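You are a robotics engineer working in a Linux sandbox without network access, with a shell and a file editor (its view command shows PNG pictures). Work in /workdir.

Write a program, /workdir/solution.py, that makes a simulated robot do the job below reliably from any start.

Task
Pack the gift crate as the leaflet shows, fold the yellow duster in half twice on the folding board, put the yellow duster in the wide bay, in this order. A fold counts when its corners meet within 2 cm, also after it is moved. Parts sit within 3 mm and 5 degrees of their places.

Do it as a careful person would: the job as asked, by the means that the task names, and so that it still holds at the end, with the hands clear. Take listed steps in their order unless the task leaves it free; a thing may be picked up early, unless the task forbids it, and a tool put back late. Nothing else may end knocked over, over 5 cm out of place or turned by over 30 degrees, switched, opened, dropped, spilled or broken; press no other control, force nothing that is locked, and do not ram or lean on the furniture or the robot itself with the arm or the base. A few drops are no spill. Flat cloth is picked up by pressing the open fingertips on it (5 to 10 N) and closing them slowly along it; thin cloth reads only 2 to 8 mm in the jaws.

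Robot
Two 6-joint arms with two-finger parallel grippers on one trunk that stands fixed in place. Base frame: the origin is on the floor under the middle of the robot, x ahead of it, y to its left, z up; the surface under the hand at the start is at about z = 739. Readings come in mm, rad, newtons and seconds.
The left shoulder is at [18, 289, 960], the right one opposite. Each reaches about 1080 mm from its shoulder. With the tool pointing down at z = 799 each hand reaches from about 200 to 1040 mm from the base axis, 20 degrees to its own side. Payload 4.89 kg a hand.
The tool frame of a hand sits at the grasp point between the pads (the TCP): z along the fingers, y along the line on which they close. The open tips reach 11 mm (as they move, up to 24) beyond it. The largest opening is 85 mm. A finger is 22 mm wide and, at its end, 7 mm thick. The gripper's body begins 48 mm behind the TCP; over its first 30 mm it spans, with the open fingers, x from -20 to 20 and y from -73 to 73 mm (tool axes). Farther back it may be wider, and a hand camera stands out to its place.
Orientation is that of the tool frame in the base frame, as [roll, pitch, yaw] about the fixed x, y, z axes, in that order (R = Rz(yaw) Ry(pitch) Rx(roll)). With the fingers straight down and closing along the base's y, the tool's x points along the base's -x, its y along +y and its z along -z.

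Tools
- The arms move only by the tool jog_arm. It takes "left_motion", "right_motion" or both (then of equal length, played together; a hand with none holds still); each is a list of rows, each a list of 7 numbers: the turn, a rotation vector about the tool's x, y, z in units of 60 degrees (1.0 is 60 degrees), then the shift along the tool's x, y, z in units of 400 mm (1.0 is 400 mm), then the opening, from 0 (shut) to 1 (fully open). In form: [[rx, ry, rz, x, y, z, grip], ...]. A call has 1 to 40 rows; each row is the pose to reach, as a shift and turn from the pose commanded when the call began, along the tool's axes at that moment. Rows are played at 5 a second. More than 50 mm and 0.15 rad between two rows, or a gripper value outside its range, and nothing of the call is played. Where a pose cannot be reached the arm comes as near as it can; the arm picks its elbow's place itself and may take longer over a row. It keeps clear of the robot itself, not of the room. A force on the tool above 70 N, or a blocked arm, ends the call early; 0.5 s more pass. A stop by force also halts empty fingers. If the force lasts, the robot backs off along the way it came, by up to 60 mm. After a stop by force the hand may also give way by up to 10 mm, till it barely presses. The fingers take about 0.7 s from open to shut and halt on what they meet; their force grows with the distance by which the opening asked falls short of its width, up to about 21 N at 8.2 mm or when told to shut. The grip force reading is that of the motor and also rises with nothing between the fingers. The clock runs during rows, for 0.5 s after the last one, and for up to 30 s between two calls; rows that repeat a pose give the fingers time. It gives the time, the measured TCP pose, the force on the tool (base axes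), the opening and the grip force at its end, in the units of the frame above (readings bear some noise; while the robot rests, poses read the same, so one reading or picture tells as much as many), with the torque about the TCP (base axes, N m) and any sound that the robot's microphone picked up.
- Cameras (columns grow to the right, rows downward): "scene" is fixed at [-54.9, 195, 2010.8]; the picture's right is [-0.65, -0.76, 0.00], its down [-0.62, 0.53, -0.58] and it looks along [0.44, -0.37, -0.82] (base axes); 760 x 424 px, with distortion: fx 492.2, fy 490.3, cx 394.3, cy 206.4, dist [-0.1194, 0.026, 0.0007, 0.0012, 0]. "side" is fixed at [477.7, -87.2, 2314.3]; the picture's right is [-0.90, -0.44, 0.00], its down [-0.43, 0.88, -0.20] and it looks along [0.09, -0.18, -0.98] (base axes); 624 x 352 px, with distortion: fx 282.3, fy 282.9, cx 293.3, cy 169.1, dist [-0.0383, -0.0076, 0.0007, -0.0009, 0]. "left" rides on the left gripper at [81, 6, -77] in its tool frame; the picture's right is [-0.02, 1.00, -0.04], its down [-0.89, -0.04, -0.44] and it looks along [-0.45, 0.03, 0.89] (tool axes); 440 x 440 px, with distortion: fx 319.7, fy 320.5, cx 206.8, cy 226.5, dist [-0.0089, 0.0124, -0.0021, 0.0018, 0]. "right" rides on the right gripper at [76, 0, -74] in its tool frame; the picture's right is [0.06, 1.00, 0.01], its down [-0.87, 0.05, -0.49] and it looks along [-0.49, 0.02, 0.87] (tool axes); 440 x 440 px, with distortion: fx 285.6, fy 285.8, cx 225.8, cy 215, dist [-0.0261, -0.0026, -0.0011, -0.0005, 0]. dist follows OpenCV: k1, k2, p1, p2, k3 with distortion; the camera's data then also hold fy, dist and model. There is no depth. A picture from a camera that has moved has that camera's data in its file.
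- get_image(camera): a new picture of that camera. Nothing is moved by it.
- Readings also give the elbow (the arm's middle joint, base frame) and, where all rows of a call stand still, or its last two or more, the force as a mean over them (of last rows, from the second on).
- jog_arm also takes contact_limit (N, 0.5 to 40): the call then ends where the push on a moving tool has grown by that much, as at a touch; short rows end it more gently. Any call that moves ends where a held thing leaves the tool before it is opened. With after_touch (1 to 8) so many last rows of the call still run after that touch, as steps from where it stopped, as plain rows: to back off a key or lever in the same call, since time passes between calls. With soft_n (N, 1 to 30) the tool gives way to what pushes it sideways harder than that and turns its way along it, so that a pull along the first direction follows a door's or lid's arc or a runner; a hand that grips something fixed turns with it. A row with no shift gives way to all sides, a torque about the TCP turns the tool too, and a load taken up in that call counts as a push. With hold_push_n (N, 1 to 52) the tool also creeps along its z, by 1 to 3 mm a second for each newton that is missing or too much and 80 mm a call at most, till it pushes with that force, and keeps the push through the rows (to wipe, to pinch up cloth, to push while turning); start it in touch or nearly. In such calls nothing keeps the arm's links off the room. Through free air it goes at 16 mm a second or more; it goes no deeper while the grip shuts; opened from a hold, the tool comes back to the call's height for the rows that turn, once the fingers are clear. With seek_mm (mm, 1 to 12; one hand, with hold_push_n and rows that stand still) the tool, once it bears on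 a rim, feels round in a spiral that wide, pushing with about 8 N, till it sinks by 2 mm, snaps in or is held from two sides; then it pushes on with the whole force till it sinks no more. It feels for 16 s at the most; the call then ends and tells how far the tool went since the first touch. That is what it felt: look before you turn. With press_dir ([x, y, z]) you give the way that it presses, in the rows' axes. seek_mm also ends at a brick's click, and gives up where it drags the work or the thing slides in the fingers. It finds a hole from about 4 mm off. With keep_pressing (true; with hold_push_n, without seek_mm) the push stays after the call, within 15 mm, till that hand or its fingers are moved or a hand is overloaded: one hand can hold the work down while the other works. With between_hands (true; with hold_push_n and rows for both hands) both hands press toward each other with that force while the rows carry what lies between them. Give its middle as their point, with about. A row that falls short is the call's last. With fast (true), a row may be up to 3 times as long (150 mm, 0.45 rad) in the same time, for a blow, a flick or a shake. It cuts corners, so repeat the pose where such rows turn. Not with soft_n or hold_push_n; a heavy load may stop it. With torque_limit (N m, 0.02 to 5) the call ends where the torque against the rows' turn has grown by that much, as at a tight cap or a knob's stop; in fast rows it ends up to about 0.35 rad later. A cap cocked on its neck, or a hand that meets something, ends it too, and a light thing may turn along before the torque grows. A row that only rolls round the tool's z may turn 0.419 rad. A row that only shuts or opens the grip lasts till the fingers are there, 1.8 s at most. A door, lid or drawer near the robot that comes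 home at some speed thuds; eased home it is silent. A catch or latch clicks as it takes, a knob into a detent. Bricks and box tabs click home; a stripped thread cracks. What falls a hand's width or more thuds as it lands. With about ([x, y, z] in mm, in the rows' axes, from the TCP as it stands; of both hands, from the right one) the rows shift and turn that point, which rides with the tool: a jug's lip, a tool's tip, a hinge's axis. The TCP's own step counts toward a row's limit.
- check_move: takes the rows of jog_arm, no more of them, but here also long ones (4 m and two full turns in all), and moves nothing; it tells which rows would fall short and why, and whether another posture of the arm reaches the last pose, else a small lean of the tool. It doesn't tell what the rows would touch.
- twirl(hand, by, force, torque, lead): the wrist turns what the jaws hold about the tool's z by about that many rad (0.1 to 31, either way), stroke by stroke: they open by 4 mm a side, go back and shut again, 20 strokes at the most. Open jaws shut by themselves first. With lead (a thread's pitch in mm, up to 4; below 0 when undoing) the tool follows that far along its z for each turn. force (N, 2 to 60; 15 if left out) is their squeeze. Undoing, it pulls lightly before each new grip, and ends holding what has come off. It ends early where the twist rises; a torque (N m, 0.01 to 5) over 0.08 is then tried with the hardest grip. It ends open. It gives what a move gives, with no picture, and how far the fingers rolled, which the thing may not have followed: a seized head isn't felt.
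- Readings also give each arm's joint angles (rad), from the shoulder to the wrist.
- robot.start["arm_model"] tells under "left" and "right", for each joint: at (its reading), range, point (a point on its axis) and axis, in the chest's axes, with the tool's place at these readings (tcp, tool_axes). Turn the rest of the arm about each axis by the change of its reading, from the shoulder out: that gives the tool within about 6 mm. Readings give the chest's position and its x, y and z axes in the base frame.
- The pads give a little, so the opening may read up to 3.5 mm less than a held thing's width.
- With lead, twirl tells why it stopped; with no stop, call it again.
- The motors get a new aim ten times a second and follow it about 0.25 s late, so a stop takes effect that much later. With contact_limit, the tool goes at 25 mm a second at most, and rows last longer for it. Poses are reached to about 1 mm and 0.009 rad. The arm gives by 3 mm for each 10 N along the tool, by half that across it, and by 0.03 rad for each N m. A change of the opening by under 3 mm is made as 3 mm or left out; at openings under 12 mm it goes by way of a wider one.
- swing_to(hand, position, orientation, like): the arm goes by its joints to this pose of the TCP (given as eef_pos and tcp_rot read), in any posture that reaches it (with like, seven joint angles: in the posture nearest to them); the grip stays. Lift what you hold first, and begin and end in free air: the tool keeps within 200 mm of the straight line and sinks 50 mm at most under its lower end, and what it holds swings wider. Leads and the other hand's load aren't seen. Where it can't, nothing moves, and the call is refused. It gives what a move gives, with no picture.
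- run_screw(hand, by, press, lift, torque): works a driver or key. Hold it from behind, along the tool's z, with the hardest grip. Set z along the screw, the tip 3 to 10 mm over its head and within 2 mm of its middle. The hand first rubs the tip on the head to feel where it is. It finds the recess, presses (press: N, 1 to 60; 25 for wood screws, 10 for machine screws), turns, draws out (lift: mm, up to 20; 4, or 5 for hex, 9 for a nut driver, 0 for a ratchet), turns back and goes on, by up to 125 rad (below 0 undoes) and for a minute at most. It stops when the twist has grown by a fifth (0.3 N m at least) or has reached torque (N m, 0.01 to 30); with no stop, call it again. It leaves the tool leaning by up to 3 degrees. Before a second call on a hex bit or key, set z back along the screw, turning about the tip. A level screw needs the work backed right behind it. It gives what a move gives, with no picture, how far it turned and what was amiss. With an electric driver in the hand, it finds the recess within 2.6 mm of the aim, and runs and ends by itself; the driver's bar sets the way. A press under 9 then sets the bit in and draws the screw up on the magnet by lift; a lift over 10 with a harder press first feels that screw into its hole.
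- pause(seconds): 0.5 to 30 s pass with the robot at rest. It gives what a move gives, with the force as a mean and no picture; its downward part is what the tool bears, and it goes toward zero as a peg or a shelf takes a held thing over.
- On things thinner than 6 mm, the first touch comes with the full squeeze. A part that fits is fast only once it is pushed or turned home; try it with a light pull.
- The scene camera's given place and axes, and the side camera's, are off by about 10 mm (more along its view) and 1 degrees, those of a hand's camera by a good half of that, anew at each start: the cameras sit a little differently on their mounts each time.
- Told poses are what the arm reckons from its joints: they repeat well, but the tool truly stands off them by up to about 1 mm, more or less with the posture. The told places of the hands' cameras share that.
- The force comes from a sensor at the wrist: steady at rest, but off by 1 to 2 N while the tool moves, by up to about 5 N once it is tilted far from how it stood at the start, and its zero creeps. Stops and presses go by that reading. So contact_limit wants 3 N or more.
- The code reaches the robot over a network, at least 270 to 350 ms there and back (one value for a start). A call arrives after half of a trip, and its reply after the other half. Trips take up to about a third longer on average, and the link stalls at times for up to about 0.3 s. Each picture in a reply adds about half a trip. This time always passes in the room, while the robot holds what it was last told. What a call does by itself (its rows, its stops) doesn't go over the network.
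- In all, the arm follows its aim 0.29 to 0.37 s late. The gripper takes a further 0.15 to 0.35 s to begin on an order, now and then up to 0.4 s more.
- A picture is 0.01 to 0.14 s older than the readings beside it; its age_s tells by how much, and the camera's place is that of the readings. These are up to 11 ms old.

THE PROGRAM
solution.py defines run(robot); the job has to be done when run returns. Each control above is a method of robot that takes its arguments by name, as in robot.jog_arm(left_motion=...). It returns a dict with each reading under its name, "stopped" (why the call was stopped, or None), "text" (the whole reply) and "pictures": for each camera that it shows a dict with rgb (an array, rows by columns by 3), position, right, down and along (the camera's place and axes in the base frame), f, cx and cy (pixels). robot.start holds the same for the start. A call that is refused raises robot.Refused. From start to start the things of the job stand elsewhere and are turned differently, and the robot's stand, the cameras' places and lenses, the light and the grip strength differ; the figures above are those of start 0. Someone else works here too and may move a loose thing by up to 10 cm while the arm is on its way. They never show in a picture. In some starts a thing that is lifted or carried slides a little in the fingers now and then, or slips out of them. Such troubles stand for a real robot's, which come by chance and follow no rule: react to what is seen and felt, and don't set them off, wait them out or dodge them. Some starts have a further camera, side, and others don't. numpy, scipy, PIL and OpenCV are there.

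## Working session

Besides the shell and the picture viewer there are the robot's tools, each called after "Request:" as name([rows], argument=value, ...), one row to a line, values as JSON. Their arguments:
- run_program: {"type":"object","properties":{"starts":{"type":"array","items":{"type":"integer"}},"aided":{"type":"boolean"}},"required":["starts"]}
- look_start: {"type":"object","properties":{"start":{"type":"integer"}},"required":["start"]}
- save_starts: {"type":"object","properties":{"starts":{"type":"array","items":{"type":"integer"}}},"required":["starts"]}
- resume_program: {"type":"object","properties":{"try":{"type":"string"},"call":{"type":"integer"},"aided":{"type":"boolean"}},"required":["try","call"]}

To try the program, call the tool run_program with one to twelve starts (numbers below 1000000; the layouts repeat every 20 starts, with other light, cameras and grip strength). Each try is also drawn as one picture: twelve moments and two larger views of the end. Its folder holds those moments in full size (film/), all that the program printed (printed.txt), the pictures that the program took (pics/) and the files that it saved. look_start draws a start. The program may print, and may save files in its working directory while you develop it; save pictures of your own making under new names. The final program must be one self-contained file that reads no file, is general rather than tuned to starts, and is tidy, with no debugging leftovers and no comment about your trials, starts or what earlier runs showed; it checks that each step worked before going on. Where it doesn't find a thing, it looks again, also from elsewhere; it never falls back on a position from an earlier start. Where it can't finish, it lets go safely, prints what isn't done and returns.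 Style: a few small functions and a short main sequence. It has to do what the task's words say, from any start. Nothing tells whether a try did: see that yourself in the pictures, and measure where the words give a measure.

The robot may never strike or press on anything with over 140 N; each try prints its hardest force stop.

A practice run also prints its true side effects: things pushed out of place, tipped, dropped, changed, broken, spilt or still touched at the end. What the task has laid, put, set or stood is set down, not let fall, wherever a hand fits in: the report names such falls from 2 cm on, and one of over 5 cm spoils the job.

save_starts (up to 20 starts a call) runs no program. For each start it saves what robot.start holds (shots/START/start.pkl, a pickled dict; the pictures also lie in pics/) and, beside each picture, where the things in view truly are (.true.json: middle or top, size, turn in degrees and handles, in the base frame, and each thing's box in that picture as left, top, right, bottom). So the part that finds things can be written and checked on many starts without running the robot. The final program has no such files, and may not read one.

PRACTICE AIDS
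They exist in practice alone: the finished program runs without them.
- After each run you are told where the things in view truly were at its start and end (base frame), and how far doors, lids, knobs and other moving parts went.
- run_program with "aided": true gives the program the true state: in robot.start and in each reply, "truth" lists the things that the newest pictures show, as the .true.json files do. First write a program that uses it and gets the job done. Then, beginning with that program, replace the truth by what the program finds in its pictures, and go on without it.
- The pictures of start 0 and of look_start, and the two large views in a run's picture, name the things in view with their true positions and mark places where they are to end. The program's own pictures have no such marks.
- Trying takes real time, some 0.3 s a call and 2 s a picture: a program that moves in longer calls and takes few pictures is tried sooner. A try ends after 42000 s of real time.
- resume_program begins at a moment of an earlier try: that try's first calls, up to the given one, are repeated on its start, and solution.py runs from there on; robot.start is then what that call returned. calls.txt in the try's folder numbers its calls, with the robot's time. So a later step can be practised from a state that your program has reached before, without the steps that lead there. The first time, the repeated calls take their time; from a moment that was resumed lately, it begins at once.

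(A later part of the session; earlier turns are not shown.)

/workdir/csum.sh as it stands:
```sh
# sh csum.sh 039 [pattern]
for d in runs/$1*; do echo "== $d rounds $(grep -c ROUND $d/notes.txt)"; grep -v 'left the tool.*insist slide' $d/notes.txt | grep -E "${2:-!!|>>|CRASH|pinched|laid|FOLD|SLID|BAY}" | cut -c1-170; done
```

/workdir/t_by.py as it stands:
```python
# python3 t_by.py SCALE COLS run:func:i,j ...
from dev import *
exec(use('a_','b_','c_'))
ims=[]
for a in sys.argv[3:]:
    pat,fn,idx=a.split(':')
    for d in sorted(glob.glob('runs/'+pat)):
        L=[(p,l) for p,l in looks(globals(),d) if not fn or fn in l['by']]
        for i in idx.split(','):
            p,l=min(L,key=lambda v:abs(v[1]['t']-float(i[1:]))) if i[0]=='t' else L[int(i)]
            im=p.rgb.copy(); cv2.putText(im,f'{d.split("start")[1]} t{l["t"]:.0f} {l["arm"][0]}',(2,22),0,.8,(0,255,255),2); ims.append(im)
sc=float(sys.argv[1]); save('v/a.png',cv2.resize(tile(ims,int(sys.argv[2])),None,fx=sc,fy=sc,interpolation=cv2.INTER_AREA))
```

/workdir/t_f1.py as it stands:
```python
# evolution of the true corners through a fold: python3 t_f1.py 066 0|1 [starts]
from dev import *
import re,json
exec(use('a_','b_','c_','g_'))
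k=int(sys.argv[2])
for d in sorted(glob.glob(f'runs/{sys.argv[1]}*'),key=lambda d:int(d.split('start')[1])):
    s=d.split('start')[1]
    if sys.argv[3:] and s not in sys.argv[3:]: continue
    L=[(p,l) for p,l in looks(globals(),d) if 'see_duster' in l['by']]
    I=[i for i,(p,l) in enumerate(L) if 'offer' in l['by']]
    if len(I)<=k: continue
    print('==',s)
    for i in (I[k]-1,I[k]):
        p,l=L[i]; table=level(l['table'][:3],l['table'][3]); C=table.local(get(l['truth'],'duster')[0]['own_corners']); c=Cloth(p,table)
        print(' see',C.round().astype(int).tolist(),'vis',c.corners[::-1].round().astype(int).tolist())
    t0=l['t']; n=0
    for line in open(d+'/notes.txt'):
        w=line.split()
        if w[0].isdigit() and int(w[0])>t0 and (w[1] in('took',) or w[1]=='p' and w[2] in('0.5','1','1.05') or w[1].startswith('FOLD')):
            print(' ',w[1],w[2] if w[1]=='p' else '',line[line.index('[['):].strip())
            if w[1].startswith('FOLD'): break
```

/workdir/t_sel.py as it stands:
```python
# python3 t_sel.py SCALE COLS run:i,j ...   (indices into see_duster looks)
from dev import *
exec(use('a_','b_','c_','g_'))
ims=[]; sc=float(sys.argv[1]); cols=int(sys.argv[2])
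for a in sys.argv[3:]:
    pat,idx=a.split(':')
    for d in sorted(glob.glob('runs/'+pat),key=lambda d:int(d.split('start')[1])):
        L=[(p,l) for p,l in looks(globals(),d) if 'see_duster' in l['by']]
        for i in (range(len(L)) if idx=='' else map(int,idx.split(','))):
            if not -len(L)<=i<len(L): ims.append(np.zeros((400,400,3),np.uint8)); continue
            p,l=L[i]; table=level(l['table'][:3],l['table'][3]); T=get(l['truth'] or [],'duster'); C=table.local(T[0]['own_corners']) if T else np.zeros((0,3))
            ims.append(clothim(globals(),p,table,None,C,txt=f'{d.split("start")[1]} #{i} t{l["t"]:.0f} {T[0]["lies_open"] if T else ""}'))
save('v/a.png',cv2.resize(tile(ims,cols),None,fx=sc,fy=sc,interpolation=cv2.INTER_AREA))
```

```bash
cd /workdir && sh csum.sh 068 'CRASH|FOLD|END|PUT|!!| over ' | grep -v 'press slide' | sed 's/, /,/g' | cut -c1-150
```

```text
== runs/068_start10 rounds 3
337 over [25.  6.]
356 over [24.  6.]
375 over [22. 10.]
462 FOLD1 [254,256,6,12,253,256] [[43,-119,16],[65,134,7],[71,133,5],[34,-121,8]]
527 over [22.]
590 FOLD2 [5,9,7,7,2,5] [[58,-54,6],[58,-49,6],[58,-56,5],[53,-49,9]]
662 END [2,10,7,12,7,11] [[-35,-223,8],[-36,-226,7],[-29,-227,6],[-31,-235,11]]
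== runs/068_start14 rounds 1
237 over [19. 11.]
323 FOLD1 [5,6,256,256,259,253] [[43,-88,6],[47,-85,7],[51,172,8],[45,168,7]]
386 over [17.]
438 FOLD2 [3,5,9,9,6,12] [[47,18,9],[50,17,8],[41,16,7],[39,21,6]]
510 END [3,1,5,6,7,4] [[-11,-240,10],[-13,-237,9],[-18,-237,9],[-17,-238,8]]
== runs/068_start15 rounds 1
246 over [15. 17.]
334 FOLD1 [6,10,255,261,259,257] [[41,-123,5],[40,-119,10],[43,136,6],[33,138,5]]
401 over [20.]
465 FOLD2 [6,7,7,14,11,10] [[48,-55,10],[43,-54,5],[36,-53,6],[37,-46,5]]
536 END [7,4,4,12,9,5] [[-21,-234,12],[-26,-231,8],[-26,-227,7],[-30,-229,6]]
== runs/068_start16 rounds 1
268 over [14. 21.]
316 !! right stopped in row 5 (right hand): the held thing left the tool; the commanded pose is now the measured one [ 0.4  -0.43  0.18] insist swing
316 !! left stopped in row 5 (right hand): the held thing left the tool; the commanded pose is now the measured one [-0.05 -0.29 -0.34] insist swing
355 FOLD1 [65,45,238,261,250,261] [[21,-76,5],[-40,-54,10],[29,174,2],[73,181,7]]
422 over [19.]
482 FOLD2 [136,52,124,19,48,153] [[23,-66,18],[-90,11,21],[30,-20,6],[39,-71,8]]
556 END [137,56,132,28,64,157] [[-4,-266,14],[-98,-366,9],[-62,-239,7],[-5,-238,11]]
== runs/068_start17 rounds 2
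249 over [14. 17.]
334 FOLD1 [10,8,255,259,264,250] [[48,-112,5],[47,-103,11],[41,152,7],[34,147,6]]
394 over [21.]
457 FOLD2 [13,7,10,15,16,4] [[35,-51,19],[36,-45,7],[45,-52,6],[39,-47,5]]
528 END [46,8,8,44,46,3] [[4,-283,16],[-23,-247,8],[-16,-242,6],[-22,-249,5]]
== runs/068_start18 rounds 1
231 over [17. 18.]
251 PUT BACK
268 over [18. 19.]
289 PUT BACK
306 over [18. 19.]
326 PUT BACK
343 CRASH [('run',1829),('fold_duster',1710),('first_fold',1643),('fold',1621)] Failed("the duster's edge does not stay in the jaws")
== runs/068_start19 rounds 1
231 over [13. 19.]
250 PUT BACK
252 !! right stopped in row 6 (right hand): the held thing left the tool; the commanded pose is now the measured one [21.92 -0.88 17.28] insist put_ba
268 over [13. 19.]
352 FOLD1 [6,10,258,260,262,256] [[45,-121,5],[46,-117,10],[44,141,6],[34,139,5]]
414 over [21.]
476 FOLD2 [4,6,5,13,9,9] [[45,-57,9],[41,-56,7],[36,-56,6],[34,-50,5]]
545 END [3,26,78,100,81,98] [[-31,-224,8],[-34,-224,6],[-112,-220,6],[-131,-239,6]]
== runs/068_start2 rounds 2
306 over [21.  6.]
324 over [21. 11.]
414 FOLD1 [12,13,253,260,252,260] [[47,-153,6],[39,-153,16],[44,100,6],[33,108,7]]
478 over [20.]
478 CRASH [('run',1829),('fold_duster',1712),('second_fold',1670),('fold',1607),('reach_out',1516)] Failed("no hand gets at the duster's edge")
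== runs/068_start63 rounds 1
247 over [20. 13.]
334 FOLD1 [7,1,253,260,259,254] [[42,-101,4],[43,-95,9],[47,159,6],[48,160,5]]
431 over [20.]
496 FOLD2 [8,2,7,11,11,7] [[44,-104,14],[45,-103,6],[38,-102,5],[38,-104,4]]
567 END [7,34,29,67,36,61] [[-72,-206,5],[-79,-205,6],[-108,-206,5],[-137,-224,5]]
== runs/068_start8 rounds 4
380 over [25.  8.]
408 over [26.  7.]
429 over [26.  6.]
539 FOLD1 [256,261,11,11,265,251] [[24,-97,17],[67,155,10],[73,164,6],[25,-93,6]]
641 over [16.]
704 FOLD2 [13,8,8,13,5,8] [[45,-72,6],[32,-66,8],[39,-71,6],[32,-75,10]]
780 END [16,66,32,24,49,36] [[-84,-218,7],[-99,-225,7],[-131,-234,7],[-64,-233,7]]
```

```bash
cd /workdir; for s in 19 63 17; do echo == $s; sed -n '/FOLD2/,$p' runs/068_start$s/notes.txt | grep -E 'hold|took| c ' | sed 's/, /,/g' | cut -c1-110 | sed -n '1,3p;5p;7p;9p;11p'; done; grep -E 'fold2|refused' runs/068_start2/notes.txt | cut -c1-170 | head -5; grep -E 'hold|took' runs/068_start18/notes.txt | head -2| cut -c1-150; python3 t_by.py 0.5 6 '068_start19:put_away:1,2,3' '068_start63:put_away:1,2,3' '068_start17:put_away:1,2,3' '068_start14:put_away:1,2,3'
```

```text
== 19
505 hold right -69 25 0 48 -24
516 took 3.2 [2,6,2,8,5,6] [[-107,-141,9],[-109,-141,7],[-111,-142,6],[-113,-136,5]]
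519 c 2.8 [4,6,1,10,5,5] [[-126,-143,7],[-130,-141,6],[-131,-142,6],[-133,-136,5]]
522 c 2.8 [6,6,2,13,8,6] [[-94,-148,8],[-100,-147,6],[-102,-149,6],[-106,-144,5]]
526 c 2.8 [12,7,35,50,47,37] [[-48,-113,7],[-55,-123,5],[-73,-154,8],[-80,-152,7]]
530 c 2.8 [7,51,48,96,55,89] [[-10,-151,7],[-15,-156,5],[-51,-188,2],[-102,-179,1]]
534 c 2.8 [4,26,78,102,82,98] [[-22,-206,8],[-26,-207,6],[-104,-199,6],[-124,-217,6]]
== 63
526 hold right -69 25 15 40 -10
536 took 3.1 [8,1,3,10,9,4] [[-107,-140,14],[-106,-138,6],[-107,-141,5],[-109,-142,4]]
539 c 3.1 [10,1,3,10,9,5] [[-130,-143,14],[-128,-138,5],[-131,-141,5],[-132,-141,4]]
543 c 2.8 [12,2,3,12,12,5] [[-94,-139,16],[-97,-133,5],[-98,-136,5],[-98,-138,4]]
547 c 2.8 [14,2,2,13,13,4] [[-90,-143,15],[-93,-133,5],[-94,-135,5],[-94,-137,4]]
552 c 2.8 [18,9,13,35,29,22] [[-56,-179,17],[-66,-175,2],[-79,-175,-1],[-88,-173,3]]
556 c 2.8 [6,33,29,67,36,60] [[-80,-189,5],[-87,-188,5],[-117,-192,5],[-143,-213,5]]
== 17
487 hold right -68 25 15 48 -26
498 took 3.2 [33,6,9,33,34,4] [[-125,-153,19],[-107,-128,7],[-99,-135,6],[-104,-131,5]]
501 c 2.3 [36,7,9,33,35,3] [[-150,-152,5],[-127,-125,7],[-121,-133,6],[-127,-128,5]]
504 c 2.3 [37,9,7,34,35,4] [[-97,-163,4],[-96,-125,6],[-89,-128,5],[-98,-128,4]]
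508 c 2.3 [36,8,8,33,34,3] [[-43,-127,5],[-66,-99,7],[-58,-96,5],[-65,-102,5]]
513 c 2.3 [38,8,9,35,35,5] [[10,-176,25],[-19,-158,6],[-10,-154,5],[-15,-161,5]]
516 c 2.3 [44,12,6,41,42,9] [[8,-263,15],[-23,-231,16],[-17,-228,18],[-20,-232,7]]
348 refused left 88 45 0 48 18 17 left hand would fall short: row 19 (row 19: the arm would meet the robot's body; short by 30.0 mm and 0.157 rad; another posture of the 
414 fold2 left 80
478 refused left 68 55 15 48 13 8 left hand would fall short: row 10, 11, 12, 13, 14, 15, 16 (row 10: the arm would meet the robot's body; short by 46.0 mm and 0.227 rad;
478 refused left 68 45 0 48 11 9 left hand would fall short: row 7, 8, 9, 10, 11, 12, 13, 14, 15, 16, 17 (row 7: the arm would meet the robot's body; short by 15.0 mm and
478 refused left 68 55 15 40 15 8 left hand would fall short: row 10 (row 10: the arm would meet the robot's body; short by 46.0 mm and 0.227 rad; another posture of the 
241 hold right -57 45 15 48 -18
251 took 0.0 [230, 253, 255, 251, 364, 335] [[35, -89, 5], [-195, -85, 0], [-222, 169, -14], [31, 163, 5]]Traceback (most recent call last):
  File "/workdir/t_by.py", line 10, in <module>
    p,l=min(L,key=lambda v:abs(v[1]['t']-float(i[1:]))) if i[0]=='t' else L[int(i)]
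                                                                          ~^^^^^^^^
IndexError: list index out of range
```

View /workdir/v/a.png

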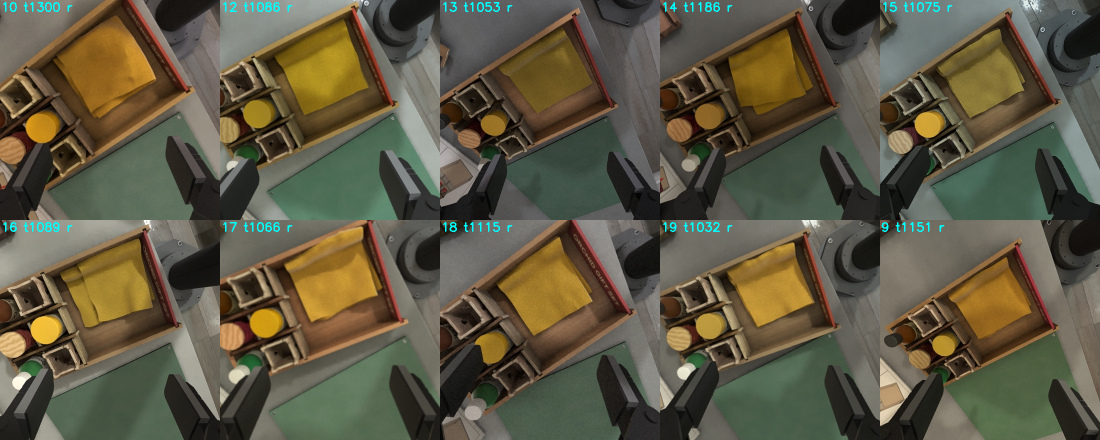

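```bash
cd /workdir; python3 t_f1.py 068 0 18 16 19| sed 's/, /,/g' | cut -c1-140 | head -24; python3 t_sel.py 0.6 5 '068_start18:5,6,7' '068_start19:5,6'
```

```text
== 16
 see [[105,-67,5],[-155,-91,5],[-183,160,5],[75,191,0]] vis [[104,-65],[-157,-94],[-184,159],[76,192]]
 see [[40,-70,5],[-215,-73,-10],[-226,180,-3],[33,189,1]] vis [[38,-69],[-214,-75],[-227,176],[33,190]]
  took  [[31,-78,5],[-225,-71,7],[-228,182,-6],[30,185,6]]
  took  [[32,-77,5],[-203,-70,36],[-227,173,23],[29,185,5]]
  p 0.5 [[33,-76,5],[-100,-66,115],[-102,178,113],[29,185,5]]
  p 1 [[21,-76,5],[-36,-46,8],[26,182,36],[73,181,7]]
  p 1.05 [[21,-76,5],[-40,-54,10],[29,174,2],[73,181,7]]
  FOLD1  [[21,-76,5],[-40,-54,10],[29,174,2],[73,181,7]]
== 18
 see [[92,-82,5],[-159,-93,6],[-183,163,0],[74,170,5]] vis [[92,-80],[-161,-93],[-185,163],[76,172]]
 see [[35,-89,5],[-195,-85,0],[-222,169,-14],[31,163,5]] vis [[34,-88],[-190,-91],[-222,161],[34,165]]
  took  [[35,-89,5],[-195,-85,0],[-222,169,-14],[31,163,5]]
  took  [[35,-89,5],[-198,-84,0],[-222,169,-14],[31,163,5]]
  took  [[35,-89,5],[-200,-88,5],[-223,168,-14],[31,163,5]]
== 19
 see [[106,-119,5],[-146,-123,5],[-167,131,5],[93,140,6]] vis [[106,-118],[-148,-124],[-167,132],[96,142]]
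 see [[39,-119,5],[-212,-120,-4],[-221,137,-13],[32,137,6]] vis [[39,-118],[-213,-120],[-221,130],[35,140]]
  took  [[40,-119,5],[-207,-118,0],[-222,136,-13],[32,137,6]]
  took  [[40,-119,5],[-214,-119,7],[-222,136,-13],[32,137,6]]
  took  [[40,-119,5],[-202,-118,22],[-225,131,17],[32,137,6]]
  p 0.5 [[41,-119,5],[-91,-116,103],[-99,134,112],[32,137,6]]
  p 1 [[45,-121,5],[44,-114,26],[40,137,36],[35,138,6]]
  p 1.05 [[45,-121,5],[45,-117,12],[44,141,6],[34,139,5]]
```

View /workdir/v/a.png

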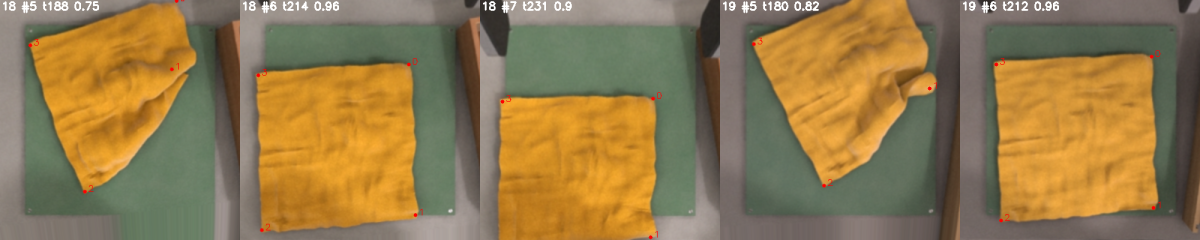

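```bash
cd /workdir && sed -n '/FLAT/,/FOLD1/p' runs/068_start16/notes.txt | grep -E ' p |!!|hold|>>' | sed 's/, /,/g' | cut -c1-135; grep -h 'left the tool' runs/06[1678]*/notes.txt | awk '{print $(NF-1),$NF}' | sort | uniq -c; grep -n -A3 -E '^ *1[56][0-9]' runs/068_start16/calls.txt | grep -E '31[0-9]\.' | cut -c1-200 | head
```

```text
237 !! left stopped in row 4 (left hand): the held thing left the tool; the commanded pose is now the measured one [-69.34   8.87   0.4
263 !! left stopped in row 2 (left hand): the held thing left the tool; the commanded pose is now the measured one [-2.4 -0.2 -2.2] ins
277 hold right -46 0 0 48 -23
295 hold left 149 55 15 48 -2
310 p 0.2 [10.4,1.7] [213,212,243,261,331,329] [[31,-76,5],[-171,-67,71],[-173,177,69],[29,185,5]]
313 p 0.5 [10.4,1.7] [173,170,243,261,307,303] [[33,-76,5],[-100,-66,115],[-102,178,113],[29,185,5]]
316 !! right stopped in row 5 (right hand): the held thing left the tool; the commanded pose is now the measured one [ 0.4  -0.43  0.18
316 !! left stopped in row 5 (right hand): the held thing left the tool; the commanded pose is now the measured one [-0.05 -0.29 -0.34]
317 p 0.58 [0.8,1.7] [76,154,240,261,292,238] [[27,-75,5],[-40,-39,10],[-77,179,105],[40,186,5]]
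320 p 0.8 [0.8,1.7] [66,89,240,261,268,249] [[27,-75,5],[-35,-52,9],[-22,181,69],[41,186,5]]
322 p 1 [0.8,1.7] [64,55,237,261,259,251] [[21,-76,5],[-36,-46,8],[26,182,36],[73,181,7]]
325 p 1.09 [16.0,15.7] [65,45,238,261,250,261] [[21,-76,5],[-40,-54,10],[29,174,2],[73,181,7]]
328 p 1.05 [16.0,15.7] [65,45,238,261,250,261] [[21,-76,5],[-40,-54,10],[29,174,2],[73,181,7]]
      2 fold first_fold
      1 insist put_back
    183 insist slide
      2 insist swing
      4 move travel
      2 press slide
164:164 310.1 s jog_arm
165:165 312.8 s jog_arm
166:166 313.2 s get_image
167:167 313.7 s get_image
168:168 315.9 s jog_arm
169:169 317.1 s jog_arm
170-170 319.5 s jog_arm
```

```bash
cd /workdir && ls && wc -l src/*.py debug.py && cat src/i_fold.py src/j_main.py
```

```text
base.py
cal
csum.sh
debug.py
dev.py
ex1.py
ex10.py
ex11.py
ex12.py
ex13.py
ex14.py
ex15.py
ex16.py
ex17.py
ex18.py
ex19.py
ex2.py
ex20.py
ex21.py
ex22.py
ex23.py
ex24.py
ex25.py
ex26.py
ex27.py
ex28.py
ex29.py
ex3.py
ex4.py
ex5.py
ex6.py
ex7.py
ex8.py
ex9.py
exlib.py
last.sh
mk.sh
mont.py
old2_h_cloth.py
old3_h_cloth.py
old4_h_cloth.py
old5_h_cloth.py
old6_fold.py
old6_pinch.py
old7_fold.py
old8_fold.py
old_g.py
old_h_cloth.py
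pics
psum.py
runs
shots
solution.py
src
start0
summ.py
t_bases.py
t_by.py
t_cal.py
t_cloth.py
t_e2.py
t_e3.py
t_e4.py
t_e5.py
t_edge.py
t_f1.py
t_f2.py
t_f3.py
t_fall.py
t_find.py
t_fitb.py
t_flat.py
t_front.py
t_hand.py
t_heaps.py
t_last.py
t_lay.py
t_m.py
t_pick.py
t_plan.py
t_pot.py
t_quick.py
t_reach.py
t_sel.py
t_side.py
t_slip.py
t_snap.py
t_stock.py
t_x.py
tools.py
v
  345 src/a_core.py
   52 src/b_calib.py
  109 src/c_vision.py
  217 src/d_things.py
  118 src/e_bench.py
  356 src/f_pack.py
   93 src/g_clothsee.py
  136 src/h_cloth.py
  267 src/i_fold.py
   21 src/j_main.py
  110 debug.py
 1824 total


# ---------------------------------------------------------------- folding the duster

OVERHANG = 23  # how far an edge is slid past the table's
INSET, LONE_INSET = 34, 54  # from a corner to the jaws, with two hands and with one
WIDE = 72  # the jaws' opening as they go round the edge
LEANS = {"left": (30, 45, 55), "right": (0, 15, 30, 45)}
RISE, FALL = ((0.2, 48, 20), (0.5, 92, 20)), ((0.58, 84, -15), (0.8, 50, -30), (1, 16, -30))
TRUNK = Box(Pose([0, 0, 0]), [-300, -530, 700], [180, 530, 820])


class Hold:
    """A hand that takes an edge of the cloth by its faces at this y.

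    It slants back from the table and leans out to its own side; at the table's edge it is turned that way
    by the skew in place of so much of the lean, which keeps its wrist higher. The angles are in degrees.
    """

    def __init__(self, bench, arm, y, overhang, lean, skew, slant):
        self.bench, self.arm, self.lean, self.skew, self.slant = bench, arm, lean, skew, slant
        self.swing, self.lift = np.clip([0.8 * (overhang - 13), 0.6 * (overhang - 10)], 0, 9)
        self.place = np.array([bench.front - 4 - self.swing, y])

    def pose(self, place, height, slant, opening=0, yaw=0, skew=0):
        """With the near fingertip at the place."""
        side, corner = self.arm.side, [np.clip(-self.lean / 2, -9, 9), 0, tip_reach(opening)]
        frame = over_board(self.bench, place, height, yaw - side * skew) @ Pose([0, 0, 0], turn([0, -slant * DEG, 0]))
        return frame @ tool([opening / 2, 0, 0], side * 90 * DEG, (skew - self.lean) * DEG) @ Pose(corner).inverse()

    def scoop(self, opening=WIDE):
        """The way down in front of the table, up under the hanging edge, and out with it till that is level."""
        slant, front, y = self.slant, self.bench.front, self.place[1]
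        stops = ((30, 20, 25), (28, -28, min(slant, 38)), (4 + (48 - slant) / 5, -33, slant), (4.5, -20, slant),
                 (4 + self.swing, -8, slant), (4 + self.swing, self.lift - 4, slant))
        return [self.pose([front - out, y], height, slant, opening, 0, self.skew) for out, height, slant in stops]

    def raised(self):
        """Holding the edge up, out of the other arm's way."""
        return self.pose(self.place + [12, 0], 14, 0)

    def stops(self):
        return self.scoop() + [self.scoop(0)[-1], self.raised()]

    def room(self, pose, opening):
        """The margin that the arm has to the trunk, the other shoulder, the table and the things on it."""
        arm, bench, other = self.arm, self.bench, self.bench.other(self.arm)
        if not arm.reaches(pose):
            return -99
        spheres, hand, shoulder = arm.spheres(pose), pose(hand_points(opening)), other.shoulder(other.rest)
        return min(arm.posture(pose)[1] - 155, TRUNK.distance(spheres).min() - 22,
                   cdist(spheres, shoulder).min() - 125, cdist(hand, shoulder).min() - 80,
                   Box(bench.table, [bench.front, -700, -60], [500, 900, 0]).distance(spheres).min() - 65,
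                   min(box.distance(hand).min() for thing in bench.others(None) for box in thing.solids()) - 10)

    def lowest_slant(self, place, height, slant):
        """The first slant, from this one up, at which the hand gets to the place."""
        return next((s for s in range(slant, 50, 5) if self.room(self.pose(place, height, s), 16) > -5), 99)

    def strain(self):
        """How awkward it is to take the edge and lay it on the far one."""
        room = min(self.room(pose, WIDE) for pose in self.stops())
        if room < -8:
            return np.inf
        return (self.lowest_slant(self.place + [245, 0], 14, -30) + 2 * (48 - self.slant) + self.skew / 5
                + abs(self.lean - 30) / 5 + 3 * max(20 - room, 0))


def holds_at(bench, arm, y, overhang=16, leans=None):
    return [Hold(bench, arm, y, overhang, lean, skew, slant) for lean in leans or LEANS[arm.name]
            for skew in range(0, min(lean, 30) + 1, 15) for slant in (48, 40)]


def best_place(bench, offsets, ys):
    """Where along the table's edge these hands, at their offsets from it, fold most easily, and the strain there."""
    strains = [sum(min(map(Hold.strain, holds_at(bench, arm, y + off))) for arm, off in offsets.items()) for y in ys]
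    return min(zip(ndimage.maximum_filter1d(strains, 3) + np.abs(np.subtract(ys, 15)) / 3, ys))


def reach_out(bench, holds):
    """Bring the hand to the table's edge for the easiest of these holds that the arm can manage."""
    for hold in sorted(holds, key=Hold.strain):
        arm, stops = hold.arm, hold.stops()
        way = hold.strain() < np.inf and bench.route(arm, arm.pose, stops[0], 115)
        if way and arm.can_follow(way + stops):
            arm.move(*way, opening=WIDE, step=BRISK + 0.01)
            note("hold", arm.name, round(hold.place[1]), hold.lean, hold.skew, hold.slant, round(hold.strain()))
            return hold
        note("refused", arm.name, round(hold.place[1]), hold.lean, hold.skew, hold.slant, round(min(hold.room(p, WIDE) for p in stops)), way and len(way), way and STATE.get('cm'))
    raise Failed("no hand gets at the duster's edge")


def near_edge(cloth, inset):
    """The point of the near edge this far from its left corner, or from its right one if below 0."""
    return cloth.along_edge(cloth.corners[1 if inset > 0 else 2], abs(inset), 180 + 45 * np.sign(inset))


def offer(bench, cloth, edge, yaw, y, opening=72):
    """Slide the cloth out of this yaw till a point of its edge juts over the table's, with the cloth's middle at y."""
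    goal = bench.front - OVERHANG
    ahead = 6 - FIRM_HALF - goal + (edge - cloth.centre) @ toward(yaw)
    grip = cloth.foothold(cloth.centre + ahead * toward(yaw), yaw, opening + 8)
    x = goal + (grip - edge) @ toward(yaw)
    note("edge", edge, round(yaw))
    return slide(bench, [(grip, yaw), ([(grip[0] + x) / 2, y], 0), ([x, y], 0)], opening, 12)


def take_edge(hold):
    """Scoop the edge up and shut the jaws on it. Tells whether they hold it."""
    arm = hold.arm
    if arm.move(*hold.scoop()[1:], step=12):
        return False
    for width in (54, 36, 18, 0):
        insist({arm: [hold.scoop(width)[-1]]}, width, step=5)
    note("took", arm.width, *gaps()); arm.look()
    return arm.width > 0.4


def put_back(hold):
    insist({hold.arm: [hold.raised(), hold.scoop(0)[-1]]}, step=10)
    insist({hold.arm: [hold.scoop(18)[-1]]}, 18)
    insist({hold.arm: [hold.scoop(18)[0], hold.bench.aloft(hold.scoop(18)[0], 60)]})


def swing(bench, goals, stages, step=10):
    """Take the held edge through stages of its share of the way, height and slant. Tells whether it is still held."""
    for share, height, slant in stages:
        poses = {}
        for hold, goal in goals.items():
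            place = hold.place + share * (goal - hold.place)
            poses[hold.arm] = [hold.pose(place, height, min(hold.lowest_slant(place, height, slant), 48))]
        insist(poses, step=step)
        note("p", share, [hold.arm.width for hold in goals], *gaps())
        if min(hold.arm.width for hold in goals) < 0.4:
            return False
    return True


def near_corner(bench, cloth, side):
    """Where the overhanging corner on that side would lie if it did not droop, judged by the far edge."""
    return np.array([cloth.far_corner(side)[0] - bench.duster + 2, side * cloth.extent([bench.front + 10, 0], 90 * side)])


def landing(bench, cloth, hold, side, picture=None):
    """Where the jaws must come down for the corners on that side to meet; the picture shows what has shifted."""
    drift = [cloth.drift(picture, bench.table, side) if picture else 0, 0]
    note("drift", side, drift[0]) if picture else 0
    return cloth.far_corner(side) + drift - (hold.place - near_corner(bench, cloth, side) - drift) * [1, -1] - [3, 0]


def turn_over(bench, cloth, sides):
    """Carry the held edge over like a page, so that the lower half stays put, and let go. Tells whether it held."""
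    if not swing(bench, {hold: landing(bench, cloth, hold, side) for hold, side in sides.items()}, RISE):
        return False
    goals = {hold: landing(bench, cloth, hold, side, hold.arm.look()) for hold, side in sides.items()}
    if not swing(bench, goals, FALL):
        return False
    insist({hold.arm: [hold.arm.pose] for hold in goals}, 16)
    return swing(bench, goals, ((1.09, 22, -30), (1.05, 70, 0)), step=7)


def trim(bench, cloth, sides):
    """Slide the cloth again while the near edge juts out too little on one of these sides, or too much."""
    for _ in range(3):
        corners = np.array([near_corner(bench, cloth, side) for side in sides])
        note("over", (bench.front - corners[:, 0]).round())
        if np.abs(bench.front - 17 - corners[:, 0]).max() < 8:
            break
        yaw = bearing(corners[1] - corners[0]) / DEG - 90 if len(sides) > 1 else 0
        cloth = offer(bench, cloth, corners.mean(0) - [7, 0], yaw, cloth.centre[1])
    return cloth


def fold(bench, cloth, sides, inset):
    """Lay the near edge on the far one. Each arm takes it this far from the corner on its side, 1 or -1."""
    for _ in range(3):
        cloth, holds = trim(bench, cloth, sides.values()), {}
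        bench.park(bench.other(next(iter(sides))))
        for arm, side in sides.items():
            x, y = near_corner(bench, cloth, side)
            hold = reach_out(bench, holds_at(bench, arm, y - side * inset, bench.front - x))
            holds[hold] = side
            if not take_edge(hold):
                break
            insist({arm: [hold.raised()]}, step=8)
        else:
            if turn_over(bench, cloth, holds):
                return see_duster(bench, [-50, cloth.centre[1]])
            insist({hold.arm: [hold.pose(hold.place + [60, 0], 60, 20)] for hold in holds})
        note("PUT BACK")
        for hold in reversed(holds):
            put_back(hold)
            bench.park(hold.arm)
        cloth = see_duster(bench, [-50, cloth.centre[1]])
    raise Failed("the duster's edge does not stay in the jaws")


def pat(bench, cloth, corners, layers):
    """Lay curled corners flat with the fingertips, coming down on them from the inside."""
    arm = bench.left
    for corner in corners:
        outward = cloth.yaw + 45 + 90 * corner
        start, end = (over_board(bench, cloth.corners[corner] - (7 + rise) * toward(outward), layers - 0.5 + rise,
                                 wrap(outward + 90, 180)) @ fingertips(0) for rise in (36, 0))
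        approach(bench, arm, within_reach(arm, start), 0)
        insist({arm: [within_reach(arm, pose) for pose in (end, end, end, end + 40 * UP)]}, step=7)
        note("pat", *gaps())
    return see_duster(bench, [-50, cloth.centre[1]])


def first_fold(bench, cloth, y):
    bench.duster = np.sqrt(cloth.area)
    if abs(cloth.centre[1] - y) > 15:
        cloth = dangle(bench, cloth, y)
    left, right = near_edge(cloth, INSET), near_edge(cloth, -INSET)
    cloth = offer(bench, cloth, (left + right) / 2, bearing(left - right) / DEG - 90, (cloth.centre[1] + y) / 2)
    return pat(bench, fold(bench, cloth, {bench.right: -1, bench.left: 1}, INSET), (3, 0), 2)


def lengthwise(cloth):
    """The direction of the once-folded cloth, in degrees."""
    return bearing(np.subtract(*cloth.midline(20))) / DEG


def turn_strip(bench, cloth, y):
    """Pull the once-folded cloth round by its ends till it lies along x with its open side on the right."""
    cloth = pull(bench, cloth, cloth.midline(80)[0], [60, 120], [135, y / 2 + 40], twist=-40)
    note("turn", *gaps())
    for x in (-140, 135, -140, 135, -140):
        end = cloth.midline(200 if x < 0 else 20)[0]
        cloth = pull(bench, cloth, end, [x, y] + (end - [x, y]) * [0.5, 0.15], [x, y], twist=-lengthwise(cloth))
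        note("turn", *gaps())
        if x < 0 and all(abs(end[1] - y) < 26 for end in cloth.midline(0)):
            break
    return cloth


def second_fold(bench, cloth):
    plans = [(best_place(bench, {arm: -15}, range(-70, 91, 10)), arm) for arm in bench.arms[::-1]]
    (_, y), arm = min(plans, key=lambda plan: plan[0])
    note("fold2", arm.name, y)
    cloth = turn_strip(bench, cloth, y)
    cloth = offer(bench, cloth, near_edge(cloth, -LONE_INSET), lengthwise(cloth), y)
    return pat(bench, fold(bench, cloth, {arm: -1}, LONE_INSET), (3,), 4)


def put_away(bench, cloth):
    """Take the packet by its last fold and trail it over the crate's wall into the bay."""
    cloth = offer(bench, cloth, cloth.midline(180)[0] + [3, 0], cloth.yaw, -76, 36)
    bench.park(bench.left)
    hold = reach_out(bench, holds_at(bench, bench.right, cloth.middle[1] + 10, 13, leans=(0, 15, 25)))
    bay = bench.table.inverse() @ bench.crate.bay()
    hold.lift = 8
    take_edge(hold)
    tail, end = hold.place + [90, 0], 24 - cloth.size[0] / 2
    way = [hold.pose(tail - 72 * toward(yaw), 70, 32, 0, yaw) for yaw in np.linspace(0, 90 + bay.yaw / DEG, 5)]
    way += [hold.pose(bay([-12, y, 0])[:2], height, slant, 0, 90 + bay.yaw / DEG)
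            for y, height, slant in ((110, 64, 35), (55, 62, 35), (8, 46, 35), (-22, 29, 25), (end, 17, 3))]
    for pose in way:
        insist({hold.arm: [within_reach(hold.arm, pose)]}, step=10)
        note("c", hold.arm.width, *gaps())
    watch()
    insist({hold.arm: [hold.arm.pose]}, 18)
    insist({hold.arm: [hold.arm.pose + 40 * UP]}, step=5)
    hold.arm.move(bench.aloft(hold.arm.pose, 115))
    hold.arm.move(hold.arm.pose, opening=FULL_OPENING)
    return bench.view(hold.arm, bay.p, 300, 60, 0)


# ---------------------------------------------------------------- the job

def prepare_folding(bench):
    """Find the table's edge and the best place along it; the left arm now rests with its shoulder turned away."""
    see_duster(bench, [-70, 0])
    bench.front = table_front(bench.left.picture, bench.table)
    bench.left.rest = tool(bench.table([-790, bench.table.local(bench.left.base)[1] + 400, 300]), 120 * DEG)
    return best_place(bench, {bench.left: 100, bench.right: -100}, range(-20, 71, 10))[1]


def fold_duster(bench):
    y = prepare_folding(bench)
    cloth = spread(bench, see_duster(bench), y)
    note("FLAT", is_flat(cloth), bench.front, y)
    cloth = first_fold(bench, cloth, y)
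    note("FOLD1", *gaps())
    cloth = second_fold(bench, cloth)
    note("FOLD2", *gaps())
    return cloth
```

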